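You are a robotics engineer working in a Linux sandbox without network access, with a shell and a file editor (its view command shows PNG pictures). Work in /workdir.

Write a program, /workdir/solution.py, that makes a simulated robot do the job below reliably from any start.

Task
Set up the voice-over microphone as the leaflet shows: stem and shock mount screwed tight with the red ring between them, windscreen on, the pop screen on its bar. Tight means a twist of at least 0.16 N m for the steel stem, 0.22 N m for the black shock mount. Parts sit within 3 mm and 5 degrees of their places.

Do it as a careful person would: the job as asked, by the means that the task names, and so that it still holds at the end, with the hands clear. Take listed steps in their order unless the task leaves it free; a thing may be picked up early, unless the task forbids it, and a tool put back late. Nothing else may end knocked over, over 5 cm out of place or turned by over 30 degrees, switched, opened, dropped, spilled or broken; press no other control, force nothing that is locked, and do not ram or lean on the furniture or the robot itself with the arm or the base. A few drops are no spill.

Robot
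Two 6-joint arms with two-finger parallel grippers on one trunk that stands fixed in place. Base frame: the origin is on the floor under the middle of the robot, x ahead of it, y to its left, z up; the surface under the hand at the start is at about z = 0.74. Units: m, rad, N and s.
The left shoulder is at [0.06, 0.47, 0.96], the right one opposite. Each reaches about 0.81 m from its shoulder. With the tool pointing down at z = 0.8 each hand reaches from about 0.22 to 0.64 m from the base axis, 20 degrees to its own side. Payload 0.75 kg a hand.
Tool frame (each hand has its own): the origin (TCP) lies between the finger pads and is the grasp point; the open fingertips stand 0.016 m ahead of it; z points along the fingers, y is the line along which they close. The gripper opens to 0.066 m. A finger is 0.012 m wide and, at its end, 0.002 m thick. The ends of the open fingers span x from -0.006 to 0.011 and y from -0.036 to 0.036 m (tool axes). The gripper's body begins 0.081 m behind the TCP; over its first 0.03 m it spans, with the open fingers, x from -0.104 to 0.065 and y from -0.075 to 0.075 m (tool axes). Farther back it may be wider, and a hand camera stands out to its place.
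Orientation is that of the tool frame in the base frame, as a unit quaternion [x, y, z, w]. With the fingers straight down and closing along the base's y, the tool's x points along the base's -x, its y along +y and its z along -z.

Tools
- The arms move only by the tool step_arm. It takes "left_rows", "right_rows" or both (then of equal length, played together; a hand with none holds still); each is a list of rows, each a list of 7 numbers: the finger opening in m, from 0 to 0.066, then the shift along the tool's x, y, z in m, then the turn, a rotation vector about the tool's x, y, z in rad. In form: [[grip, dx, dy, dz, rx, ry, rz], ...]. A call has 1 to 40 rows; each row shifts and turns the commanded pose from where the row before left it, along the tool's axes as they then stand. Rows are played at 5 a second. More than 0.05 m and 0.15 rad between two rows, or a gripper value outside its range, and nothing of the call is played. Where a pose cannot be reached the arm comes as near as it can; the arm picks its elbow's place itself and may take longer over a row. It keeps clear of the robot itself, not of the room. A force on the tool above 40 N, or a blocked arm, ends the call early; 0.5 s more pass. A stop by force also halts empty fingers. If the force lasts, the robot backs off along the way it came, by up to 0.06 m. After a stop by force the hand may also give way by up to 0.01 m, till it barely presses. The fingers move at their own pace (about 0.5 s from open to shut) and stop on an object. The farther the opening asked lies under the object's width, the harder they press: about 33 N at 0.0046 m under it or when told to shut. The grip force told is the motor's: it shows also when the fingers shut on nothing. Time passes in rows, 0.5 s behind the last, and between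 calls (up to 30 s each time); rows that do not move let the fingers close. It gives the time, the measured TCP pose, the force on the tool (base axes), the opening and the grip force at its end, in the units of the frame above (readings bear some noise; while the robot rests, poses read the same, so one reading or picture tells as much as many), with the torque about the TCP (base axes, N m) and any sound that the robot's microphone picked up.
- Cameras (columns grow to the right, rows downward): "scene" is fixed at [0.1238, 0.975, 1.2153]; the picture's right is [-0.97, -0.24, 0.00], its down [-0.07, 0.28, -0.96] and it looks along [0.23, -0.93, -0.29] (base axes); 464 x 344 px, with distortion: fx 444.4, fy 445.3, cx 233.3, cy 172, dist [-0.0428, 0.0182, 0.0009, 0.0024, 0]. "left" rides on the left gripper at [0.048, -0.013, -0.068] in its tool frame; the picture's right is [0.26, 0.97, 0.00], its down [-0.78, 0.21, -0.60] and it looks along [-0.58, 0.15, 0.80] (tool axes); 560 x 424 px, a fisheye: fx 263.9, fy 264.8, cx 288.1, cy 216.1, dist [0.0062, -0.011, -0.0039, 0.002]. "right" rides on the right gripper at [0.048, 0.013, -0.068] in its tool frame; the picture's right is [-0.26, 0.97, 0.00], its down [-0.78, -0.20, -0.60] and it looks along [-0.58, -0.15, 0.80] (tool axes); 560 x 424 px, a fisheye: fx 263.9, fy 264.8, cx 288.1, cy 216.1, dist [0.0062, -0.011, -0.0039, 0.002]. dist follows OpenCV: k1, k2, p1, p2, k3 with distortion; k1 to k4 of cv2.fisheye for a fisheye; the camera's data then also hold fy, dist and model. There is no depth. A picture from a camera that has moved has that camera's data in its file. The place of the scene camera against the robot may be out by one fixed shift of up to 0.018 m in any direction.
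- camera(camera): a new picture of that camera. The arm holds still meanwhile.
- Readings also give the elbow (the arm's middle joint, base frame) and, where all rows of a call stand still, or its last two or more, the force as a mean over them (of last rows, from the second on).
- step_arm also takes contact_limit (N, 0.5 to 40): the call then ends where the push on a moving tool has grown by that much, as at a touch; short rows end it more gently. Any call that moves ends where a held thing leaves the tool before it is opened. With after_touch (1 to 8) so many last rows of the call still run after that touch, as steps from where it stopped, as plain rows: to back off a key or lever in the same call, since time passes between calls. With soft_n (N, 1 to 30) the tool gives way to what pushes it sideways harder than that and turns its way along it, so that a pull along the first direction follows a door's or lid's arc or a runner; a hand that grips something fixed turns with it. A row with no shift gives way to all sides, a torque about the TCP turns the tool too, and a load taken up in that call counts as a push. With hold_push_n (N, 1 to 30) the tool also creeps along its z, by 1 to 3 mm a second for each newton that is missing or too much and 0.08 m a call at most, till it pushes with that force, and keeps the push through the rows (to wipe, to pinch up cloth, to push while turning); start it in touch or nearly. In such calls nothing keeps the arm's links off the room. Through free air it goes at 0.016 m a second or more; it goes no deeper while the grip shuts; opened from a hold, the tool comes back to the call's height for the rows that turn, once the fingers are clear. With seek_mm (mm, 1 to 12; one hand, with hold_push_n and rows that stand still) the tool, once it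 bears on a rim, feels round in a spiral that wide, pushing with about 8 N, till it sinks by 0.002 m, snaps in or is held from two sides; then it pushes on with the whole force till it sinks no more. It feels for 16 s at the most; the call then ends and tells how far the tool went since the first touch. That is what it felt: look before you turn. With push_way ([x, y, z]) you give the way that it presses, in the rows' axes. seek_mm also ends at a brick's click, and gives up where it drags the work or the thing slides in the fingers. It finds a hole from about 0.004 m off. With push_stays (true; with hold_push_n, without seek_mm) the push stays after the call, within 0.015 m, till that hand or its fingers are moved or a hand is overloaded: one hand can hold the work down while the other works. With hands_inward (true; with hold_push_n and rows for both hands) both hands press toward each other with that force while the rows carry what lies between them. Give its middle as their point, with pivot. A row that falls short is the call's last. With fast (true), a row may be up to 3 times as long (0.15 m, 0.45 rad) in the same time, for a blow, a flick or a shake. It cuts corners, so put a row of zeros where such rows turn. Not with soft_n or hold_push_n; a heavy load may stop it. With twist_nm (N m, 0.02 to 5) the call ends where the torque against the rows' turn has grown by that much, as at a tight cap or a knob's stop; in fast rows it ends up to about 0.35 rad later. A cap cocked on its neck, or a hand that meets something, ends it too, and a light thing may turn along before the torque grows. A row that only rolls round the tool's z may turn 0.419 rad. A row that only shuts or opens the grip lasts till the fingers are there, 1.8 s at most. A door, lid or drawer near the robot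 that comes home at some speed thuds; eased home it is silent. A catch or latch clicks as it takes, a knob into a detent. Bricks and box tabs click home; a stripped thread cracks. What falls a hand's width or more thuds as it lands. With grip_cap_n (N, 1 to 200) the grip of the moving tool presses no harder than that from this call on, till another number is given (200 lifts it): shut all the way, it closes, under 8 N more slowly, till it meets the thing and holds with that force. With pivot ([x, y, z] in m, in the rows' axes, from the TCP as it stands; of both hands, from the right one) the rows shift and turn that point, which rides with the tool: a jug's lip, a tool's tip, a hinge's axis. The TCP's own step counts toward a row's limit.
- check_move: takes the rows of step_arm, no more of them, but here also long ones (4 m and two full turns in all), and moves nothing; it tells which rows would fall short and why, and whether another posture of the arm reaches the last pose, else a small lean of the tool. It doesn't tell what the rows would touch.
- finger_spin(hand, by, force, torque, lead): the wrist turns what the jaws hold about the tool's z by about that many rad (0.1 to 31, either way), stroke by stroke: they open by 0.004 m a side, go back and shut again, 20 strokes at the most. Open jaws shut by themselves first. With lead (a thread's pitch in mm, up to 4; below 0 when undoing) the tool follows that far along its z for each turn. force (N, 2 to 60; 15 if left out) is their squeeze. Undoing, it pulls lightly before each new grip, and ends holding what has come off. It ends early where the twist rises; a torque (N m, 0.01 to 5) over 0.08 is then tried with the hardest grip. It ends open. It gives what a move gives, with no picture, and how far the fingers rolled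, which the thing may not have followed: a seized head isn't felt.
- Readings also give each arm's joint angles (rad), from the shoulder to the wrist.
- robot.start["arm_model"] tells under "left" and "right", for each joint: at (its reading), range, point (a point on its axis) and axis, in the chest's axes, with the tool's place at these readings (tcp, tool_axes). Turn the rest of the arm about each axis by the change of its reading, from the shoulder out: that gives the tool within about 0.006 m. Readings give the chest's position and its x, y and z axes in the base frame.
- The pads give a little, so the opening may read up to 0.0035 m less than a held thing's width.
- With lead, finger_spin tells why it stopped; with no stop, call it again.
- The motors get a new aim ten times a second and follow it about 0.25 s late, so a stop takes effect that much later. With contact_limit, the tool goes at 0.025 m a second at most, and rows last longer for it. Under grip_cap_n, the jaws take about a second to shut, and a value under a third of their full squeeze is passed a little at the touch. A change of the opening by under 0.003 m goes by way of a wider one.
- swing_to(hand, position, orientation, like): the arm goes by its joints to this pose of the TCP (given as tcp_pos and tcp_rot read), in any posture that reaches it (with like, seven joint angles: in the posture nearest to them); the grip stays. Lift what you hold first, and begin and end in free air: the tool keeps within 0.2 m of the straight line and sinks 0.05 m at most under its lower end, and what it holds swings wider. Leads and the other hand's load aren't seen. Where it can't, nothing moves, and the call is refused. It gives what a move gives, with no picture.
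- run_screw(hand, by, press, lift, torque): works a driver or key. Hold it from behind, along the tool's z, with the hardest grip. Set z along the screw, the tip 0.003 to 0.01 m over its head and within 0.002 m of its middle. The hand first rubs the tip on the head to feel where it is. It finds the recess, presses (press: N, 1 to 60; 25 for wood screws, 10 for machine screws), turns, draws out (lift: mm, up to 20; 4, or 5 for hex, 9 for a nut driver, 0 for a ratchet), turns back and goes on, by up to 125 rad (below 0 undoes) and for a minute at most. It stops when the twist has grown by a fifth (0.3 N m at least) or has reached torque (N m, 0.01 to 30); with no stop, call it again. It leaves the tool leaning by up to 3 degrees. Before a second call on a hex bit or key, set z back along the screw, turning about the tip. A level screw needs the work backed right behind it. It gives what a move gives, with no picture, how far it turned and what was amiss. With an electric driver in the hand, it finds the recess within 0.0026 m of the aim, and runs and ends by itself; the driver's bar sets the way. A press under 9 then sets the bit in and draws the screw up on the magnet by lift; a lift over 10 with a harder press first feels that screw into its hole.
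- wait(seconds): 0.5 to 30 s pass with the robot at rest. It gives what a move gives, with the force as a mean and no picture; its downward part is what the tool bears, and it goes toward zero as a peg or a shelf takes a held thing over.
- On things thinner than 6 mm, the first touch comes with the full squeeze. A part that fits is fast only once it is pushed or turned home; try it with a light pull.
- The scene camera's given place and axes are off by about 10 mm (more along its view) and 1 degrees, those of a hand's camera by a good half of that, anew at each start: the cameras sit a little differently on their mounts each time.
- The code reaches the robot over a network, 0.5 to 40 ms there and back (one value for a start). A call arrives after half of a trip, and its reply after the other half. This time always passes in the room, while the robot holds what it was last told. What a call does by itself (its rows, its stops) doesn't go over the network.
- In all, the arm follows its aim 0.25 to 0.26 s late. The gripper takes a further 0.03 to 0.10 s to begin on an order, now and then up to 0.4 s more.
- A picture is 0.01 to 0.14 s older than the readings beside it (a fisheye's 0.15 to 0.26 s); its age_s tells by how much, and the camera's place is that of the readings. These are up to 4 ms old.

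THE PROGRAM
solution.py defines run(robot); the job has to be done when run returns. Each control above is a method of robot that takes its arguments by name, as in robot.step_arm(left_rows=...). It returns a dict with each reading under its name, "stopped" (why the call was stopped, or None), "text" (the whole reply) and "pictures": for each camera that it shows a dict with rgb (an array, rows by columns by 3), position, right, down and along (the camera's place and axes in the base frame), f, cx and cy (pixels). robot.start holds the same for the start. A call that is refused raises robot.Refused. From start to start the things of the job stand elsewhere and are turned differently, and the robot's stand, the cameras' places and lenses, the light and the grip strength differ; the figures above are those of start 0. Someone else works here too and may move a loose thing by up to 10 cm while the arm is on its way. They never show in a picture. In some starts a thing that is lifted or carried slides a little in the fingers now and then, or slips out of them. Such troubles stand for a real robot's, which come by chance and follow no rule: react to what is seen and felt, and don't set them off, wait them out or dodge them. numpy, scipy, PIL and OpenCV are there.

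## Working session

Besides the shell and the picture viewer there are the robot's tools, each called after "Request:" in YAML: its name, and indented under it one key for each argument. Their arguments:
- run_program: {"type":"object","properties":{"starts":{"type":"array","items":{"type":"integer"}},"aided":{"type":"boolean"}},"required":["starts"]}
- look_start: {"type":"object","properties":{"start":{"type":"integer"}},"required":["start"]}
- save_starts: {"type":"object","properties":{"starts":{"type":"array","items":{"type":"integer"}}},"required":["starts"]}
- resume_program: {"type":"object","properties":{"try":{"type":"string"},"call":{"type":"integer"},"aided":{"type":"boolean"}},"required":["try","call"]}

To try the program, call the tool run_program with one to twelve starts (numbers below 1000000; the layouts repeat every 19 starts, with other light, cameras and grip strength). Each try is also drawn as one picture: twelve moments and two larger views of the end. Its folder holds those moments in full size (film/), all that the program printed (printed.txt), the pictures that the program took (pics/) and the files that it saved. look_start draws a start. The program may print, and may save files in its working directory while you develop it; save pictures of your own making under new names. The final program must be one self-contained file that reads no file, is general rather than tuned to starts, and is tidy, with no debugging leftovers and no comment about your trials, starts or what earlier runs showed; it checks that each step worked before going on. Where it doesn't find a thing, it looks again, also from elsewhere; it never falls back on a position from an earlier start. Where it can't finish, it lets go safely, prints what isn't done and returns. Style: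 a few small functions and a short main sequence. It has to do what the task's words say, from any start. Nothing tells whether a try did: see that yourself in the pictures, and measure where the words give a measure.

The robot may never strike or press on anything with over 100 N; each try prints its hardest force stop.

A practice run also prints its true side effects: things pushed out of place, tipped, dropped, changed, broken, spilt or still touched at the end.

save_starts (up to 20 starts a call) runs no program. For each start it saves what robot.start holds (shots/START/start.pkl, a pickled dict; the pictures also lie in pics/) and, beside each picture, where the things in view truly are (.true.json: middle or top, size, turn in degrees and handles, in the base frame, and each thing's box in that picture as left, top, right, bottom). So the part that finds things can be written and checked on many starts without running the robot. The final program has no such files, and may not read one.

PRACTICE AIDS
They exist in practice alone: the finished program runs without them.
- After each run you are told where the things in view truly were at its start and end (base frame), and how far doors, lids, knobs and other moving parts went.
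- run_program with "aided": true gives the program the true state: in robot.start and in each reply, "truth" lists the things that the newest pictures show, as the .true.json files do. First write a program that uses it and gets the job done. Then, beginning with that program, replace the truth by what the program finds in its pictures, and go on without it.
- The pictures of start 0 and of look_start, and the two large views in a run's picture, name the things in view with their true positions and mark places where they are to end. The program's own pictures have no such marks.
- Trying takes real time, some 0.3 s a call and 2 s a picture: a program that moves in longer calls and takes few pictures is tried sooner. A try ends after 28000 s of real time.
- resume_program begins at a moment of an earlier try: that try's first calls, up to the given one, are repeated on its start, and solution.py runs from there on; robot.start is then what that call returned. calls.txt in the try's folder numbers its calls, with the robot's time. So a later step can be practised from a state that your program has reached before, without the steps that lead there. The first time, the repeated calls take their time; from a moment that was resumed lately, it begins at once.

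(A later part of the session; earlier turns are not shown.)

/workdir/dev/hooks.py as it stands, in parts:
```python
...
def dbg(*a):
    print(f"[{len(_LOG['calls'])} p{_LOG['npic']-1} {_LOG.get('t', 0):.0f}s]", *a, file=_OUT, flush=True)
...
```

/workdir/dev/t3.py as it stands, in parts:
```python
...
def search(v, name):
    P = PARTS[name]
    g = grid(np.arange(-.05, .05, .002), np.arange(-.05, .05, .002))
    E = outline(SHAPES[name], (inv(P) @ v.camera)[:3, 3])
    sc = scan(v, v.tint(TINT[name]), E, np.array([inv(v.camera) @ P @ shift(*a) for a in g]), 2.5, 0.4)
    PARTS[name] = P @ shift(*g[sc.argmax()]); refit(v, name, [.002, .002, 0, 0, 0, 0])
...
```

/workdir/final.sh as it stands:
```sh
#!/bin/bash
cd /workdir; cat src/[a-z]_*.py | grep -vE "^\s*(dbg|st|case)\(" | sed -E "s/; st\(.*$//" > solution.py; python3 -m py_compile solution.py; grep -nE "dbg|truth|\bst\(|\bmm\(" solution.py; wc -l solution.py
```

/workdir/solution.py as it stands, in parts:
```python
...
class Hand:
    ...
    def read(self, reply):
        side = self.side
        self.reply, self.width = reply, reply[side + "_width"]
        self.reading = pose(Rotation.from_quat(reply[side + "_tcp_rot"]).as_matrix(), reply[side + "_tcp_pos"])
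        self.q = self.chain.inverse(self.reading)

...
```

Request:
run_program:
  starts: [310,311,312,313,315,316,317,318]
  aided: true

```text
start 310: the program ran to its end; ended at 928 s after 770 calls; force stops 0; side effects: none; picture: runs/033_start310/film.png
truly, at the start (base frame, m): red damper ring middle [0.395, 0.11, 0.755], turned -90.0 degrees; silver microphone middle [0.525, -0.195, 0.814], turned -90.0 degrees; blue windscreen middle [0.525, -0.293, 0.778], turned 0.0 degrees; flat steel bar middle [0.395, -0.19, 0.824], turned -90.0 degrees; round pop screen middle [0.405, -0.265, 0.806], turned -90.0 degrees; steel stem middle [0.395, 0.03, 0.789], turned -90.0 degrees; black shock mount middle [0.51, 0.07, 0.77], turned -90.0 degrees; microphone foot middle [0.465, -0.08, 0.764], turned -90.0 degrees; microphone parts board middle [0.465, -0.08, 0.755], turned -90.0 degrees; microphone leaflet middle [0.733, -0.159, 0.873], turned -93.0 degrees
truly, at the end (base frame, m): red damper ring middle [0.498, -0.082, 0.835], turned -115.0 degrees; silver microphone middle [0.497, -0.081, 0.926], turned -73.0 degrees; blue windscreen middle [0.497, -0.081, 0.984], turned -15.0 degrees; flat steel bar middle [0.425, -0.08, 0.83], turned -91.0 degrees; round pop screen middle [0.425, -0.08, 0.944], turned -91.0 degrees; steel stem middle [0.497, -0.081, 0.81], turned 89.0 degrees; black shock mount middle [0.497, -0.081, 0.862], turned 86.0 degrees; silver sleeve middle [0.545, 0.495, 0.792], turned -90.0 degrees; silver sleeve middle [0.545, 0.55, 0.792], turned -90.0 degrees; black thumb nut middle [0.545, 0.435, 0.757], turned -90.0 degrees; silver sleeve middle [0.61, 0.495, 0.792], turned -90.0 degrees; silver sleeve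 middle [0.61, 0.55, 0.792], turned -90.0 degrees; black thumb nut middle [0.605, 0.435, 0.757], turned -90.0 degrees
The stem is fitted.
The ring is fitted.
The shock mount is fitted.
The microphone is fitted.
The windscreen is fitted.
The bar is fitted.
The pop screen is fitted.
The microphone is set up.

start 311: the program ran to its end; ended at 964 s after 804 calls; force stops 0; side effects: none; picture: runs/033_start311/film.png
truly, at the start (base frame, m): red damper ring middle [0.295, 0.21, 0.755], turned -90.0 degrees; silver microphone middle [0.425, -0.095, 0.814], turned -90.0 degrees; blue windscreen middle [0.415, -0.175, 0.778], turned -90.0 degrees; flat steel bar middle [0.295, -0.09, 0.824], turned -90.0 degrees; round pop screen middle [0.305, -0.165, 0.806], turned -90.0 degrees; steel stem middle [0.282, 0.142, 0.789], turned -178.0 degrees; black shock mount middle [0.41, 0.17, 0.77], turned -90.0 degrees; microphone foot middle [0.365, 0.02, 0.764], turned -90.0 degrees; microphone parts board middle [0.365, 0.02, 0.755], turned -90.0 degrees; microphone leaflet middle [0.646, -0.027, 0.873], turned -85.0 degrees
truly, at the end (base frame, m): red damper ring middle [0.396, 0.022, 0.835], turned -93.0 degrees; silver microphone middle [0.395, 0.022, 0.926], turned -106.0 degrees; blue windscreen middle [0.395, 0.022, 0.984], turned -105.0 degrees; flat steel bar middle [0.323, 0.022, 0.83], turned -90.0 degrees; round pop screen middle [0.322, 0.022, 0.944], turned -90.0 degrees; steel stem middle [0.395, 0.022, 0.81], turned -4.0 degrees; black shock mount middle [0.395, 0.022, 0.862], turned 72.0 degrees
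The stem is fitted.
The ring is fitted.
The shock mount is fitted.
The microphone is fitted.
The windscreen is fitted.
The bar is fitted.
The pop screen is fitted.
The microphone is set up.

start 312: the program ran to its end; ended at 1055 s after 968 calls; force stops 0; side effects: none; picture: runs/033_start312/film.png
truly, at the start (base frame, m): red damper ring middle [0.308, 0.09, 0.755], turned -9.0 degrees; silver microphone middle [0.425, -0.195, 0.814], turned -90.0 degrees; blue windscreen middle [0.434, -0.263, 0.778], turned -70.0 degrees; flat steel bar middle [0.295, -0.19, 0.824], turned -90.0 degrees; round pop screen middle [0.305, -0.265, 0.806], turned -90.0 degrees; steel stem middle [0.31, 0.013, 0.789], turned 96.0 degrees; black shock mount middle [0.41, 0.07, 0.77], turned -90.0 degrees; microphone leaflet middle [0.65, -0.142, 0.873], turned -92.0 degrees; microphone foot middle [0.365, -0.08, 0.764], turned -90.0 degrees; microphone parts board middle [0.365, -0.08, 0.755], turned -90.0 degrees
truly, at the end (base frame, m): red damper ring middle [0.399, -0.078, 0.835], turned -9.0 degrees; silver microphone middle [0.399, -0.077, 0.926], turned -90.0 degrees; blue windscreen middle [0.399, -0.077, 0.984], turned -69.0 degrees; flat steel bar middle [0.326, -0.077, 0.83], turned -91.0 degrees; round pop screen middle [0.326, -0.076, 0.944], turned -91.0 degrees; steel stem middle [0.398, -0.078, 0.81], turned -100.0 degrees; black shock mount middle [0.398, -0.078, 0.862], turned 71.0 degrees
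The stem is fitted.
The ring is fitted.
The shock mount is fitted.
The microphone is fitted.
The windscreen is fitted.
The bar is fitted.
The pop screen is fitted.
The microphone is set up.

start 313: the program ran to its end; ended at 1086 s after 870 calls; force stops 0; side effects: none; picture: runs/033_start313/film.png
truly, at the start (base frame, m): red damper ring middle [0.401, 0.225, 0.755], turned -75.0 degrees; silver microphone middle [0.525, -0.095, 0.814], turned -90.0 degrees; blue windscreen middle [0.515, -0.175, 0.778], turned -90.0 degrees; flat steel bar middle [0.395, -0.09, 0.824], turned -90.0 degrees; round pop screen middle [0.405, -0.165, 0.806], turned -90.0 degrees; steel stem middle [0.407, 0.114, 0.789], turned 29.0 degrees; black shock mount middle [0.51, 0.17, 0.77], turned -90.0 degrees; microphone foot middle [0.465, 0.02, 0.764], turned -90.0 degrees; microphone parts board middle [0.465, 0.02, 0.755], turned -90.0 degrees; microphone leaflet middle [0.717, -0.027, 0.873], turned -86.0 degrees
truly, at the end (base frame, m): red damper ring middle [0.498, 0.018, 0.835], turned -113.0 degrees; silver microphone middle [0.499, 0.018, 0.926], turned -122.0 degrees; blue windscreen middle [0.499, 0.018, 0.984], turned -120.0 degrees; flat steel bar middle [0.426, 0.019, 0.83], turned -90.0 degrees; round pop screen middle [0.426, 0.019, 0.944], turned -90.0 degrees; steel stem middle [0.498, 0.018, 0.81], turned -151.0 degrees; black shock mount middle [0.498, 0.018, 0.862], turned 71.0 degrees; black thumb nut middle [0.605, 0.535, 0.757], turned -90.0 degrees
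The stem is fitted.
Trouble: the ring is no longer where it was.
The ring is fitted.
The shock mount is fitted.
The microphone is fitted.
The windscreen is fitted.
The bar is fitted.
The pop screen is fitted.
The microphone is set up.

start 315: the program ran to its end; ended at 1192 s after 1054 calls; force stops 0; side effects: none; picture: runs/033_start315/film.png
truly, at the start (base frame, m): red damper ring middle [0.305, 0.048, 0.755], turned -118.0 degrees; silver microphone middle [0.425, -0.245, 0.814], turned -90.0 degrees; blue windscreen middle [0.415, -0.325, 0.778], turned -90.0 degrees; flat steel bar middle [0.295, -0.24, 0.824], turned -90.0 degrees; round pop screen middle [0.305, -0.315, 0.806], turned -90.0 degrees; steel stem middle [0.315, -0.034, 0.789], turned -73.0 degrees; black shock mount middle [0.41, 0.02, 0.77], turned -90.0 degrees; microphone foot middle [0.365, -0.13, 0.764], turned -90.0 degrees; microphone parts board middle [0.365, -0.13, 0.755], turned -90.0 degrees; microphone leaflet middle [0.689, -0.215, 0.873], turned -92.0 degrees; black thumb nut middle [0.445, 0.385, 0.757], turned -90.0 degrees; black thumb nut middle [0.505, 0.385, 0.757], turned -90.0 degrees
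truly, at the end (base frame, m): red damper ring middle [0.396, -0.129, 0.835], turned -118.0 degrees; silver microphone middle [0.396, -0.128, 0.926], turned -90.0 degrees; blue windscreen middle [0.396, -0.129, 0.984], turned -92.0 degrees; flat steel bar middle [0.324, -0.128, 0.83], turned -91.0 degrees; round pop screen middle [0.324, -0.128, 0.944], turned -90.0 degrees; steel stem middle [0.396, -0.128, 0.81], turned 73.0 degrees; black shock mount middle [0.396, -0.128, 0.862], turned 44.0 degrees; silver sleeve middle [0.445, 0.445, 0.792], turned -90.0 degrees; silver sleeve middle [0.445, 0.5, 0.792], turned -90.0 degrees; silver sleeve middle [0.51, 0.445, 0.792], turned -90.0 degrees; silver sleeve middle [0.51, 0.5, 0.792], turned -90.0 degrees; black thumb nut middle [0.445, 0.385, 0.757], turned -90.0 degrees; black thumb nut middle [0.505, 0.385, 0.757], turned -90.0 degrees; white dust filter middle [0.625, 0.435, 0.802], turned -90.0 degrees; black fan cassette middle [0.625, 0.495, 0.798], turned -90.0 degrees; drive chassis middle [0.478, 0.69, 0.817], turned -90.0 degrees
The stem is fitted.
The ring is fitted.
The shock mount is fitted.
The microphone is fitted.
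Trouble: the windscreen is no longer where it was.
The windscreen is fitted.
Trouble: the bar is not seen on its seat.
The bar is fitted.
The pop screen is fitted.
The microphone is set up.

start 316: the program ran to its end; ended at 1147 s after 1049 calls; force stops 0; side effects: none; picture: runs/033_start316/film.png
truly, at the start (base frame, m): red damper ring middle [0.337, 0.129, 0.755], turned -100.0 degrees; silver microphone middle [0.475, -0.195, 0.814], turned -90.0 degrees; blue windscreen middle [0.452, -0.257, 0.778], turned -84.0 degrees; flat steel bar middle [0.345, -0.19, 0.824], turned -90.0 degrees; round pop screen middle [0.355, -0.265, 0.806], turned -90.0 degrees; steel stem middle [0.345, 0.03, 0.789], turned -90.0 degrees; black shock mount middle [0.46, 0.07, 0.77], turned -90.0 degrees; microphone foot middle [0.415, -0.08, 0.764], turned -90.0 degrees; microphone parts board middle [0.415, -0.08, 0.755], turned -90.0 degrees; microphone leaflet middle [0.661, -0.113, 0.873], turned -87.0 degrees; black thumb nut middle [0.495, 0.435, 0.757], turned -90.0 degrees
truly, at the end (base frame, m): red damper ring middle [0.451, -0.08, 0.835], turned -124.0 degrees; silver microphone middle [0.452, -0.08, 0.926], turned -91.0 degrees; blue windscreen middle [0.452, -0.08, 0.984], turned -115.0 degrees; flat steel bar middle [0.379, -0.077, 0.83], turned -92.0 degrees; round pop screen middle [0.379, -0.077, 0.944], turned -92.0 degrees; steel stem middle [0.451, -0.08, 0.81], turned 87.0 degrees; black shock mount middle [0.451, -0.08, 0.862], turned 19.0 degrees; silver sleeve middle [0.495, 0.495, 0.792], turned -90.0 degrees; silver sleeve middle [0.495, 0.55, 0.792], turned -90.0 degrees; black thumb nut middle [0.495,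 0.435, 0.757], turned -90.0 degrees; silver sleeve middle [0.56, 0.495, 0.792], turned -90.0 degrees; silver sleeve middle [0.56, 0.55, 0.792], turned -90.0 degrees; black thumb nut middle [0.555, 0.435, 0.757], turned -90.0 degrees; black thumb nut middle [0.615, 0.435, 0.757], turned -90.0 degrees; white dust filter middle [0.675, 0.485, 0.802], turned -90.0 degrees; black fan cassette middle [0.675, 0.545, 0.798], turned -90.0 degrees
The stem is fitted.
The ring is fitted.
The shock mount is fitted.
The microphone is fitted.
The windscreen is fitted.
The bar is fitted.
The pop screen is fitted.
The microphone is set up.

start 317: the program ran to its end; ended at 995 s after 755 calls; force stops 0; side effects: none; picture: runs/033_start317/film.png
truly, at the start (base frame, m): red damper ring middle [0.295, 0.16, 0.755], turned -90.0 degrees; silver microphone middle [0.425, -0.145, 0.814], turned -90.0 degrees; blue windscreen middle [0.415, -0.225, 0.778], turned -90.0 degrees; flat steel bar middle [0.295, -0.14, 0.824], turned -90.0 degrees; round pop screen middle [0.305, -0.215, 0.806], turned -90.0 degrees; steel stem middle [0.295, 0.08, 0.789], turned -90.0 degrees; black shock mount middle [0.403, 0.139, 0.77], turned -108.0 degrees; microphone foot middle [0.365, -0.03, 0.764], turned -90.0 degrees; microphone parts board middle [0.365, -0.03, 0.755], turned -90.0 degrees; microphone leaflet middle [0.657, -0.088, 0.873], turned -97.0 degrees
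truly, at the end (base frame, m): red damper ring middle [0.397, -0.034, 0.835], turned -43.0 degrees; silver microphone middle [0.396, -0.033, 0.926], turned -91.0 degrees; blue windscreen middle [0.396, -0.034, 0.984], turned -105.0 degrees; flat steel bar middle [0.324, -0.03, 0.83], turned -93.0 degrees; round pop screen middle [0.324, -0.03, 0.944], turned -92.0 degrees; steel stem middle [0.396, -0.034, 0.81], turned 72.0 degrees; black shock mount middle [0.396, -0.034, 0.862], turned 38.0 degrees; silver sleeve middle [0.445, 0.545, 0.792], turned -90.0 degrees; black thumb nut middle [0.445, 0.485, 0.757], turned -90.0 degrees; silver sleeve middle [0.51, 0.545, 0.792], turned -90.0 degrees; black thumb nut middle [0.505, 0.485, 0.757], turned -90.0 degrees; silver sleeve middle [0.51, 0.6, 0.792], turned -90.0 degrees; black thumb nut middle [0.565, 0.485, 0.757], turned -90.0 degrees; white dust filter middle [0.625, 0.535, 0.802], turned -90.0 degrees; black fan cassette middle [0.625, 0.595, 0.798], turned -90.0 degrees; black thumb nut middle [0.625, 0.485, 0.757], turned -90.0 degrees
The stem is fitted.
The ring is fitted.
The shock mount is fitted.
The microphone is fitted.
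The windscreen is fitted.
The bar is fitted.
The pop screen is fitted.
The microphone is set up.

start 318: the program ran to its end; ended at 1179 s after 952 calls; force stops 0; side effects: none; picture: runs/033_start318/film.png
truly, at the start (base frame, m): red damper ring middle [0.445, 0.21, 0.755], turned -90.0 degrees; silver microphone middle [0.575, -0.095, 0.814], turned -90.0 degrees; blue windscreen middle [0.576, -0.177, 0.778], turned -63.0 degrees; flat steel bar middle [0.445, -0.09, 0.824], turned -90.0 degrees; round pop screen middle [0.455, -0.165, 0.806], turned -90.0 degrees; steel stem middle [0.445, 0.13, 0.789], turned -90.0 degrees; black shock mount middle [0.568, 0.186, 0.77], turned -23.0 degrees; microphone foot middle [0.515, 0.02, 0.764], turned -90.0 degrees; microphone parts board middle [0.515, 0.02, 0.755], turned -90.0 degrees
truly, at the end (base frame, m): red damper ring middle [0.546, 0.025, 0.835], turned -136.0 degrees; silver microphone middle [0.546, 0.026, 0.926], turned -106.0 degrees; blue windscreen middle [0.546, 0.026, 0.984], turned -91.0 degrees; flat steel bar middle [0.473, 0.024, 0.83], turned -89.0 degrees; round pop screen middle [0.473, 0.024, 0.944], turned -88.0 degrees; steel stem middle [0.545, 0.025, 0.81], turned 122.0 degrees; black shock mount middle [0.545, 0.025, 0.862], turned 168.0 degrees; silver sleeve middle [0.595, 0.595, 0.792], turned -90.0 degrees; black thumb nut middle [0.595, 0.535, 0.757], turned -90.0 degrees; silver sleeve middle [0.595, 0.65, 0.792], turned -90.0 degrees; silver sleeve middle [0.66, 0.595, 0.792], turned -90.0 degrees; black thumb nut middle [0.655, 0.535, 0.757], turned -90.0 degrees
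The stem is fitted.
Trouble: the ring is no longer where it was.
The ring is fitted.
The shock mount is fitted.
The microphone is fitted.
The windscreen is fitted.
Trouble: the bar is not seen on its seat.
The bar is fitted.
The pop screen is fitted.
The microphone is set up.
```

```bash
cd /workdir; python3 dev/sl2.py 33 | grep -v "^ "; cat > dev/tight.py <<'E'
import glob,re,sys
for d in sorted(sum([glob.glob(f'/workdir/runs/{int(a):03d}_*') for a in sys.argv[1:]],[])):
    out=[];S=[]
    for l in open(d+'/dbg.txt'):
        if ' strokes ' in l: out.append([])
        if m:=re.search(r"snug (\S+) \[\(\[.*?\], (\S+),",l): S.append((float(m[1]),float(m[2][:-1] if m[2].endswith(',') else m[2])))
        if m:=re.search(r"firm (\d)",l): out[-1].append([m[1],len(S),max(s[0] for s in S)]); S=[]; want=True
        elif out and out[-1] and len(out[-1][-1])==3 and (m:=re.search(r" gap .*\[\(\[.*?\], (\S+),",l)): out[-1][-1].append(m[1])
    print(d[-3:],' || '.join(f"{len(o)}: "+' '.join(f"f{a} n{b} {c} y{e[:-2]};" for a,b,c,e in o[-4:]) for o in out))
E
python3 dev/tight.py 31 33; for s in 315 318; do grep -E "bar (over|fed|gap)" runs/033_start$s/dbg.txt | sed -E "s/ F \[.*\] w / w /; s/\('hold.*//; s/ +/ /g" | cut -c1-160; done
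```

```text
stem [2, 2, 1, 6, 1, 2, 2, 4]
ring [2, 2, 2, 1, 2, 4, 2, 2]
shock mount [2, 2, 5, 1, 2, 2, 1, 2]
microphone [1, 2, 2, 2, 2, 2, 2, 3]
windscreen [2, 2, 2, 2, 3, 2, 2, 4]
bar [5, 6, 5, 10, 10, 5, 4, 4, 4, 10, 7, 4]
pop screen [7, 6, 6, 5, 6, 7, 6, 10]
304 5: f0 n28 0.09 y-75; f0 n28 0.09 y177; f1 n23 0.35 y91; f2 n6 0.33 y89; || 4: f0 n32 0.11 y-71; f0 n32 0.11 y171; f1 n24 0.46 y89; f2 n1 0.54 y86;
333 7: f0 n20 0.13 y-153; f0 n20 0.18 y132; f1 n12 0.35 y96; f2 n6 0.35 y90; || 4: f0 n28 0.14 y-149; f0 n28 0.19 y107; f1 n5 0.64 y88; f2 n1 0.55 y86;
352 7: f0 n20 0.06 y-145; f0 n20 0.07 y137; f1 n13 0.28 y91; f2 n5 0.41 y90; || 5: f0 n28 0.18 y-169; f0 n28 0.15 y87; f1 n4 0.55 y72; f2 n1 0.62 y69;
371 7: f0 n20 0.13 y-140; f0 n20 0.1 y146; f1 n17 0.3 y98; f2 n9 0.29 y97; || 5: f0 n28 0.14 y-138; f0 n28 0.14 y118; f1 n5 0.5 y100; f2 n2 0.53 y96;
310 5: f0 n28 0.1 y-76; f0 n28 0.1 y177; f1 n23 0.32 y90; f2 n7 0.31 y89; || 4: f0 n32 0.12 y-75; f0 n32 0.11 y164; f1 n21 0.51 y88; f2 n1 0.52 y86;
311 5: f0 n36 0.07 y176; f0 n36 0.12 y42; f1 n13 0.29 y1; f2 n7 0.3 y-1; || 4: f0 n36 0.13 y-86; f0 n36 0.1 y138; f1 n20 0.4 y73; f2 n1 0.48 y72;
312 10: f0 n40 0.11 y124; f0 n40 0.12 y-24; f1 n21 0.32 y-92; f2 n6 0.37 y-99; || 3: f0 n40 0.15 y147; f1 n20 0.47 y75; f2 n2 0.59 y71;
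313 5: f0 n24 0.1 y26; f0 n24 0.09 y-64; f1 n24 0.29 y-149; f2 n7 0.33 y-150; || 5: f0 n24 0.1 y167; f0 n24 0.3 y76; f1 n1 0.52 y73; f2 n1 0.57 y71;
315 10: f0 n40 0.13 y-43; f0 n40 0.14 y167; f1 n25 0.41 y76; f2 n5 0.41 y73; || 3: f0 n40 0.14 y150; f1 n29 0.61 y45; f2 n1 0.58 y44;
316 10: f0 n40 0.06 y-58; f0 n40 0.09 y153; f1 n20 0.31 y97; f2 n9 0.31 y96; || 4: f0 n40 0.1 y-91; f0 n40 0.12 y119; f1 n27 0.46 y20; f2 n3 0.51 y18;
317 4: f0 n40 0.11 y-61; f0 n40 0.08 y149; f1 n21 0.37 y80; f2 n6 0.36 y73; || 3: f0 n40 0.13 y131; f1 n25 0.54 y39; f2 n1 0.5 y38;
318 6: f0 n20 0.09 y-119; f0 n20 0.13 y166; f1 n12 0.32 y129; f2 n6 0.35 y122; || 5: f0 n20 0.29 y-39; f0 n20 0.29 y-115; f1 n19 0.59 y175; f2 n2 0.58 y168;
[920 p92 1005s] bar over [-44.95 3.88 67.76 -0.07 -0.06 -0.14] w 0.0113 30.0 [([-45, 4], -89.0, 0, [68, 218])] 
[936 p94 1022s] bar fed [-40.76 0.2 5.13 -0.68 0.03 0.66] w 0.0113 30.1 [([-41, 1], -89.0, 2, [6, 156])] 
[944 p96 1029s] bar gap [-42.28 -0.95 5.43 -0.51 1.97 0.07] w 0.0661 0.0 [([-40, 0], -90.0, 2, [6, 156])] 
[988 p107 1099s] bar over [-41.92 -0.19 5.4 -0.37 2.07 -1.02] w 0.0111 30.0 [([-40, 1], -90.0, 2, [6, 156])] 
[996 p109 1106s] bar gap [-42.25 -0.16 5.56 -0.08 -0.06 0.48] w 0.0661 0.0 [([-42, 0], -90.0, 0, [6, 156])] 
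[769 p110 942s] bar over [-44.12 0.7 67.26 0.11 -0.2 0.17] w 0.011 33.4 [([-44, -1], -90.0, 0, [67, 217])] 
[787 p112 962s] bar over [-43.21 -1.33 50.36 -4.22 4.04 -0.23] w 0.011 32.9 [([-38, 3], -90.0, 6, [50, 200])] 
[806 p114 981s] bar fed [-41. 0.88 12.84 0.36 -0.07 0.28] w 0.011 33.5 [([-41, -1], -89.0, 1, [14, 164])] 
[811 p116 987s] bar over [-42.64 2.68 57.83 0.71 0.56 0.64] w 0.011 33.3 [([-41, 0], -88.0, 1, [58, 208])] 
[830 p118 1008s] bar fed [-40.87 0.6 5.29 -0.44 -0.28 0.43] w 0.011 33.0 [([-41, 0], -88.0, 1, [6, 156])] 
[838 p120 1015s] bar gap [-41.74 -0.46 6.33 0.08 1.73 -0.19] w 0.066 0.1 [([-39, -1], -89.0, 2, [6, 156])] 
[886 p132 1093s] bar over [-42.16 -1. 5.68 0.23 1.61 -0.13] w 0.011 32.5 [([-39, -3], -89.0, 3, [6, 156])] 
[894 p134 1100s] bar gap [-42.25 0.56 6.22 0.2 -0.08 -0.86] w 0.0289 0.0 [([-42, -1], -89.0, 0, [6, 156])] 
```

```bash
cd /workdir; ./final.sh; awk 'length>120{print FILENAME": "FNR": "length}' solution.py; sed -n '/^# -* skills/,$p' solution.py
```

```text
1222 solution.py
# ---------------------------------------------------------------- skills

PITCH = 0.00125     # of both threads
STRIDE = 15         # degrees between the poses of a screwing stroke


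def park(bench, hand):
    if not hand.parked:
        travel(bench, hand, hand.calibration.base @ hand.rest)


def bring(bench, hand, goal):
    """Sends the other hand aside and this one to the goal."""
    park(bench, bench.partner(hand))
    travel(bench, hand, goal)


def wake(bench, hand):
    """Finds a hand's camera on its fingers, and the board under the hand, from one place or another."""
    told = hand.mount
    for x, y, heading in ((0.38, 0.14, -25), (0.4, 0.19, -5), (0.3, 0.08, -50), (0.45, 0.22, -40)):
        with contextlib.suppress(Failed):
            hand.move(shift(x, y * hand.outward - 0.04, 0.28) @ stance(heading * hand.outward, -5), learn=0.3)
            views, widths = [], []
            for width in (0.045, OPEN):
                hand.set_grip(width)
                views.append(hand.picture())
                widths.append(hand.width)
            hand.mount = find_mount(views, widths, told)
            views[1].mask_fingers(hand.mount, hand.width)
            hand.calibration = Calibration(hand.chain, *find_board(hand, views[1]))
            if bench.look(hand).sure:
                return
        hand.calibration = Calibration(hand.chain, 0, 0, 0)
    raise Failed("the parts board is not found")


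def viewpoint(bench, hand, x, y, heading, tilt):
    """A free pose within easy reach, near the wanted one, from which a hand looks at a spot."""
    options = []
    for swing, more, height in itertools.product((-30, 0, 30), (0, 10, 20, 30), (0.22, 0.28, 0.34)):
        T = shift(x, y) @ stance(heading + swing, tilt + more) @ shift(z=-height / np.cos(np.radians(tilt + more)))
        room = clearance([T], np.vstack([BODY, fingers(OPEN)]), bench.solids() + [LEAFLET])
        options.append((strain(hand, T) + squeeze(room, 0.04) + abs(swing) / 60 + more / 30 + 8 * height, T))
    return cheapest(options)[1]


def survey(bench):
    """Looks over the board from several sides, each time from others, and finds all parts that are not fitted yet."""
    views = []
    for hand in bench.hands:
        hand.grip = OPEN
        for sight in ([-0.05, 0.14, -10, 0], [0.03, 0.16, 25, 10], [-0.03, 0.1, -70, 20]):
            x, y, heading, tilt = sight + bench.random.uniform(-1, 1, 4) * [0.02, 0.03, 15, 0]
            bring(bench, hand, viewpoint(bench, hand, x, y * hand.outward, heading * hand.outward, tilt))
            views.append(bench.look(hand))
    for part in bench.parts[::-1]:
        if not part.seated:
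            part.lose()
            part.place = locate(bench, views, part)


def home_in(hand, via, goal, tolerance, tip=np.eye(4), tries=6):
    """Repeats the same short way to the goal until the tip comes to rest within the tolerance."""
    for _ in range(tries):
        hand.move(via, goal, step=0.007, learn=0.55)
        miss = ((hand.tool - goal) @ tip)[:3, 3]
        if length(miss * [1, 1, 0.6]) < tolerance:
            return True
    return False


def pick(bench, hand, part, grip):
    hand.grip = opening(part)
    bring(bench, hand, shift(z=0.03) @ behind(grip_pose(part, grip)))
    bench.confirm(part, 4)
    hand.move(behind(grip_pose(part, grip)), step=0.007)
    bench.confirm(part, 1)
    for _ in range(4):
        arrived = home_in(hand, behind(grip_pose(part, grip)), grip_pose(part, grip), 0.0015, tries=1)
        bench.confirm(part, 1)
        if arrived:
            break
    hand.shut(part)
    hand.load, hand.hold, hand.origin = part, inv(hand.tool) @ part.place, part.place


def lift(hand):
    hand.move(shift(z=0.05) @ hand.tool, step=0.006, learn=0.7)


def over(hand, rise, aside=(0, 0), cant=(0, 0)):
    """The tool's pose that holds its load so far above its seat, upright or with its top canted aside."""
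    return shift(*aside, rise) @ hand.load.seat @ twist([0, 0, 0, -cant[1], cant[0], 0]) @ inv(hand.hold)


def rise(hand):
    return (hand.tool @ hand.hold)[2, 3] - hand.load.seat[2, 3]


def enter(hand, aside):
    """Lowers the load on its seat's mouth and slides it lightly about; True if it sank in.

    A round part goes in a spiral, steered against the drift of the arm as it bears.
    A part with square edges is canted, so that one corner finds the opening first.
    """
    part, way = hand.load, np.array([1, -hand.outward])
    if part.round:
        cant, slide = (0, 0), [0.0003 * max(i - 2, 0) * np.array([np.cos(i), np.sin(i)]) for i in range(9)]
    else:
        cant, end = (0.07 * way, 0.0035) if part.name == "bar" else (-0.1 * way, 0.009)
        slide = way * np.vstack([np.linspace([-0.0025, -0.004], [end, end], 9), [0, 0]])
    home_in(hand, *(over(hand, part.depth + z, aside + slide[0], cant) for z in (0.02, 0.004)), 0.0015, hand.hold, 3)
    drift = np.zeros(2)
    for spot in aside + slide:
        hand.move(over(hand, min(rise(hand), part.depth + 0.001) - 0.0035, spot - drift, cant), step=0.0025)
        if rise(hand) < part.depth - (0.003 if part.thread else 0.004):
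            return True
        if part.round:
            drift = np.clip(drift + 0.5 * ((part.place - part.seat)[:2, 3] - spot), -0.002, 0.002)
    return False


def feed(hand):
    """Lowers the load step by step until it bears."""
    reach = 0.004
    while reach < 0.007 and rise(hand) > -0.006:
        before = rise(hand)
        hand.move(over(hand, before - reach), step=0.003, angle=0.03)
        reach = 0.004 if rise(hand) < before - 0.0015 else reach + 0.002


def settle(hand):
    """Takes the push off a load that bears, and brings it back to the middle of its seat's play."""
    bottom = rise(hand)
    if not hand.load.thread:
        home_in(hand, over(hand, bottom + 0.006), over(hand, bottom + 0.0005), 0.0012, hand.hold, 4)


def watch(bench, hand, part):
    """Takes an idle hand's camera to where it sees a part's seat from the side."""
    travel(bench, hand, viewpoint(bench, hand, part.seat[0, 3], 0.03 * hand.outward, -80 * hand.outward, 40))


def insert(bench, hand):
    """Lifts the load, carries it to its seat and lowers it in, under the eyes of both cameras."""
    part = hand.load
    lift(hand)
    bring(bench, hand, over(hand, part.depth + 0.04))
    watch(bench, bench.partner(hand), part)
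    for aside in np.vstack([np.zeros((3, 2)), grid((-0.001, 0.001), (-0.001, 0.001)), np.zeros((2, 2))]):
        bench.follow(hand)
        if enter(hand, aside):
            feed(hand)
            bench.follow(hand)
            if part.sits(0.008, 8, below=0.006):
                return
        hand.move(shift(z=part.depth + 0.025 - rise(hand)) @ hand.tool, step=0.005, learn=0.5)
        bench.doubt_foot()
    raise Failed(f"the {part.name} does not go into its seat")


def release(hand, width):
    hand.load = None
    hand.move(hand.tool)
    hand.set_grip(width)
    hand.move(behind(hand.tool), step=0.008)


def set_down(bench, hand, place):
    """Leaves a hand's load somewhere else than in its seat."""
    part, hand.load = hand.load, replace(hand.load, seat=place)
    part.place = place
    bring(bench, hand, over(hand, part.depth + 0.025))
    enter(hand, np.zeros(2))
    feed(hand)
    release(hand, opening(part))


def clear_hands(bench):
    """Lets go and takes both hands back to where they wait, as far as that works."""
    for hand in sorted(bench.hands, key=lambda hand: hand.parked):
        with contextlib.suppress(Failed):
            if hand.load:
                set_down(bench, hand, hand.origin)
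        with contextlib.suppress(Failed):
            if not hand.parked:
                release(hand, max(hand.grip, hand.width + 0.02 * (hand.grip == 0)))
                hand.move(shift(z=max(0.2 - hand.tool[2, 3], 0)) @ hand.tool, learn=0.5)
        with contextlib.suppress(Failed):
            park(bench, hand)


def inspect(bench, part):
    """Makes sure that a part that was let go stands on its seat, and gives its height above it."""
    guess = shift(z=np.clip(part.place[2, 3] - part.seat[2, 3], 0, part.thread)) @ part.seat
    fit = bench.fit(bench.views(), part, guess, [0.3, 0.3, 1.5, 2, 2, 0] if part.thread else [2, 2, 2, 20, 20, 20])
    part.place = fit.place
    if fit.share < 0.55 or not part.sits():
        raise Failed(f"the {part.name} is not seen on its seat")
    return part.place[2, 3] - part.seat[2, 3]


def put_on(bench, part):
    """Takes a part to its seat and lets it go. One that only leans in its seat is set upright there."""
    hand, grip, end = plan_move(bench, part)
    pick(bench, hand, part, grip)
    if end is not part.seat:
        lift(hand)
        set_down(bench, hand, end)
        return put_on(bench, part)
    if part.sits(0.012, 8) and not part.thread:
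        watch(bench, bench.partner(hand), part)
        bench.follow(hand)
    else:
        insert(bench, hand)
    settle(hand)
    release(hand, opening(part))
    bench.doubt_foot()
    inspect(bench, part)


def plan_strokes(bench, part):
    """The hand that screws a part down, and the poses of its clockwise stroke."""
    options = []
    for hand, tilt in itertools.product(bench.hands, TILTS):
        poses = [part.seat @ shift(z=part.knurl) @ stance(a, tilt) @ inv(PAD) for a in range(-135, 136, STRIDE)]
        costs = [strain(hand, T) + crowding(bench, hand, [T, behind(T)], part) for T in poses]
        options += [(max(costs[i:j + 1]) + tilt / 60 + 8 / (j - i), hand, poses[i:j + 1][::-1])
                    for j in range(len(costs)) for i in range(max(j - 10, 0), j)]
    _, hand, arc = cheapest(options)
    return hand, arc


def torque(hand, part):
    """The torque on the hand about a part's axis."""
    lever = (hand.tool - part.seat)[:3, 3]
    return (hand.reply[hand.side + "_wrist_torque"] + np.cross(lever, hand.reply[hand.side + "_force"]))[2]


def feel_stroke(hand, part, arc):
    """Turns along the arc in small steps and yields the torque after each."""
    for T in [T for A, B in zip(arc, arc[1:]) for T in between(A, B, 1, 0.07)]:
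        hand.move(T, onward=True)
        yield torque(hand, part)


def snug(hand, part, arc, idle):
    """Turns until the part resists with its torque for a long way or with far more; False if it does not."""
    felt = [0] * 10
    for twisted, friction in zip(feel_stroke(hand, part, arc), idle):
        felt.append(twisted - friction)
        if felt[-1] > 0.45 or np.mean(felt[-10:]) > part.torque:
            return True
    return False


def tighten(bench, part):
    """Screws a part down stroke by stroke, until it lies on its seat and has proved tight twice.

    The strokes are quick only while both the pictures and the count of turns tell that thread is left.
    """
    hand, arc = plan_strokes(bench, part)
    hand.grip = opening(part)
    bring(bench, hand, behind(arc[0]))
    gap = inspect(bench, part)
    left, firm = min(gap, part.thread) if gap > 0.003 else 0, 0
    hand.move(shift(z=left) @ arc[0], step=0.007, learn=0.4)
    idle = list(feel_stroke(hand, part, [shift(z=left) @ T for T in arc]))
    for _ in range(30):
        way = [shift(z=max(left, 0)) @ T for T in arc]
        reached = np.argmin([length(untwist(inv(T) @ hand.tool)) for T in way])
        hand.move(*way[reached::-1], step=0.007, angle=0.14, learn=0.4)
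        if length((hand.tool - way[0])[:3, 3]) > 0.0025:
            home_in(hand, way[1], way[0], 0.002)
        hand.shut(part)
        if left > 0.001:
            hand.move(*way[1:], angle=0.14)
        else:
            firm = firm + 1 if snug(hand, part, way, idle) else 0
        hand.move(hand.tool)
        hand.set_grip(opening(part))
        bench.doubt_foot()
        gap = inspect(bench, part)
        left = min(gap, left - PITCH * (len(arc) - 1) * STRIDE / 360)
        if firm >= 2 and gap < 0.003:
            return hand.move(behind(hand.tool), step=0.008)
    raise Failed(f"the {part.name} does not come tight")


# ---------------------------------------------------------------- the job

def assemble(bench, part):
    """Fits one part. After any trouble it clears the hands, looks again and starts over."""
    for attempt in range(6):
        try:
            if attempt or any(other.place is None for other in bench.parts):
                survey(bench)
            if part.place is None:
                raise Failed(f"the {part.name} is not found")
            if not part.sits():
                put_on(bench, part)
            if part.thread:
                tighten(bench, part)
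            part.place, part.seated = part.seat, True
            return print(f"The {part.name} is fitted.")
        except Failed as trouble:
            print(f"Trouble: {trouble}.")
            clear_hands(bench)
    raise Failed(f"the {part.name} could not be fitted")


def run(robot):
    bench = Bench(robot)
    try:
        for hand in bench.hands:
            hand.swing(hand.rest)
        for hand in bench.hands:
            wake(bench, hand)
            park(bench, hand)
        for part in bench.parts:
            assemble(bench, part)
    except (Failed, robot.Refused) as trouble:
        print(f"Giving up: {trouble}.")
    clear_hands(bench)
    missing = [part.name for part in bench.parts if not part.seated]
    print("Not done: " + ", ".join(missing) + "." if missing else "The microphone is set up.")
```

```bash
cd /workdir && wc -l solution.py && python -c "import ast;ast.parse(open('solution.py').read());print('ok')" && grep -n "truth\|open(" solution.py | head; tail -60 solution.py
```

```text
1222 solution.py
ok
    hand.move(shift(z=left) @ arc[0], step=0.007, learn=0.4)
    idle = list(feel_stroke(hand, part, [shift(z=left) @ T for T in arc]))
    for _ in range(30):
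        way = [shift(z=max(left, 0)) @ T for T in arc]
        reached = np.argmin([length(untwist(inv(T) @ hand.tool)) for T in way])
        hand.move(*way[reached::-1], step=0.007, angle=0.14, learn=0.4)
        if length((hand.tool - way[0])[:3, 3]) > 0.0025:
            home_in(hand, way[1], way[0], 0.002)
        hand.shut(part)
        if left > 0.001:
            hand.move(*way[1:], angle=0.14)
        else:
            firm = firm + 1 if snug(hand, part, way, idle) else 0
        hand.move(hand.tool)
        hand.set_grip(opening(part))
        bench.doubt_foot()
        gap = inspect(bench, part)
        left = min(gap, left - PITCH * (len(arc) - 1) * STRIDE / 360)
        if firm >= 2 and gap < 0.003:
            return hand.move(behind(hand.tool), step=0.008)
    raise Failed(f"the {part.name} does not come tight")


# ---------------------------------------------------------------- the job

def assemble(bench, part):
    """Fits one part. After any trouble it clears the hands, looks again and starts over."""
    for attempt in range(6):
        try:
            if attempt or any(other.place is None for other in bench.parts):
                survey(bench)
            if part.place is None:
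                raise Failed(f"the {part.name} is not found")
            if not part.sits():
                put_on(bench, part)
            if part.thread:
                tighten(bench, part)
            part.place, part.seated = part.seat, True
            return print(f"The {part.name} is fitted.")
        except Failed as trouble:
            print(f"Trouble: {trouble}.")
            clear_hands(bench)
    raise Failed(f"the {part.name} could not be fitted")


def run(robot):
    bench = Bench(robot)
    try:
        for hand in bench.hands:
            hand.swing(hand.rest)
        for hand in bench.hands:
            wake(bench, hand)
            park(bench, hand)
        for part in bench.parts:
            assemble(bench, part)
    except (Failed, robot.Refused) as trouble:
        print(f"Giving up: {trouble}.")
    clear_hands(bench)
    missing = [part.name for part in bench.parts if not part.seated]
    print("Not done: " + ", ".join(missing) + "." if missing else "The microphone is set up.")
```

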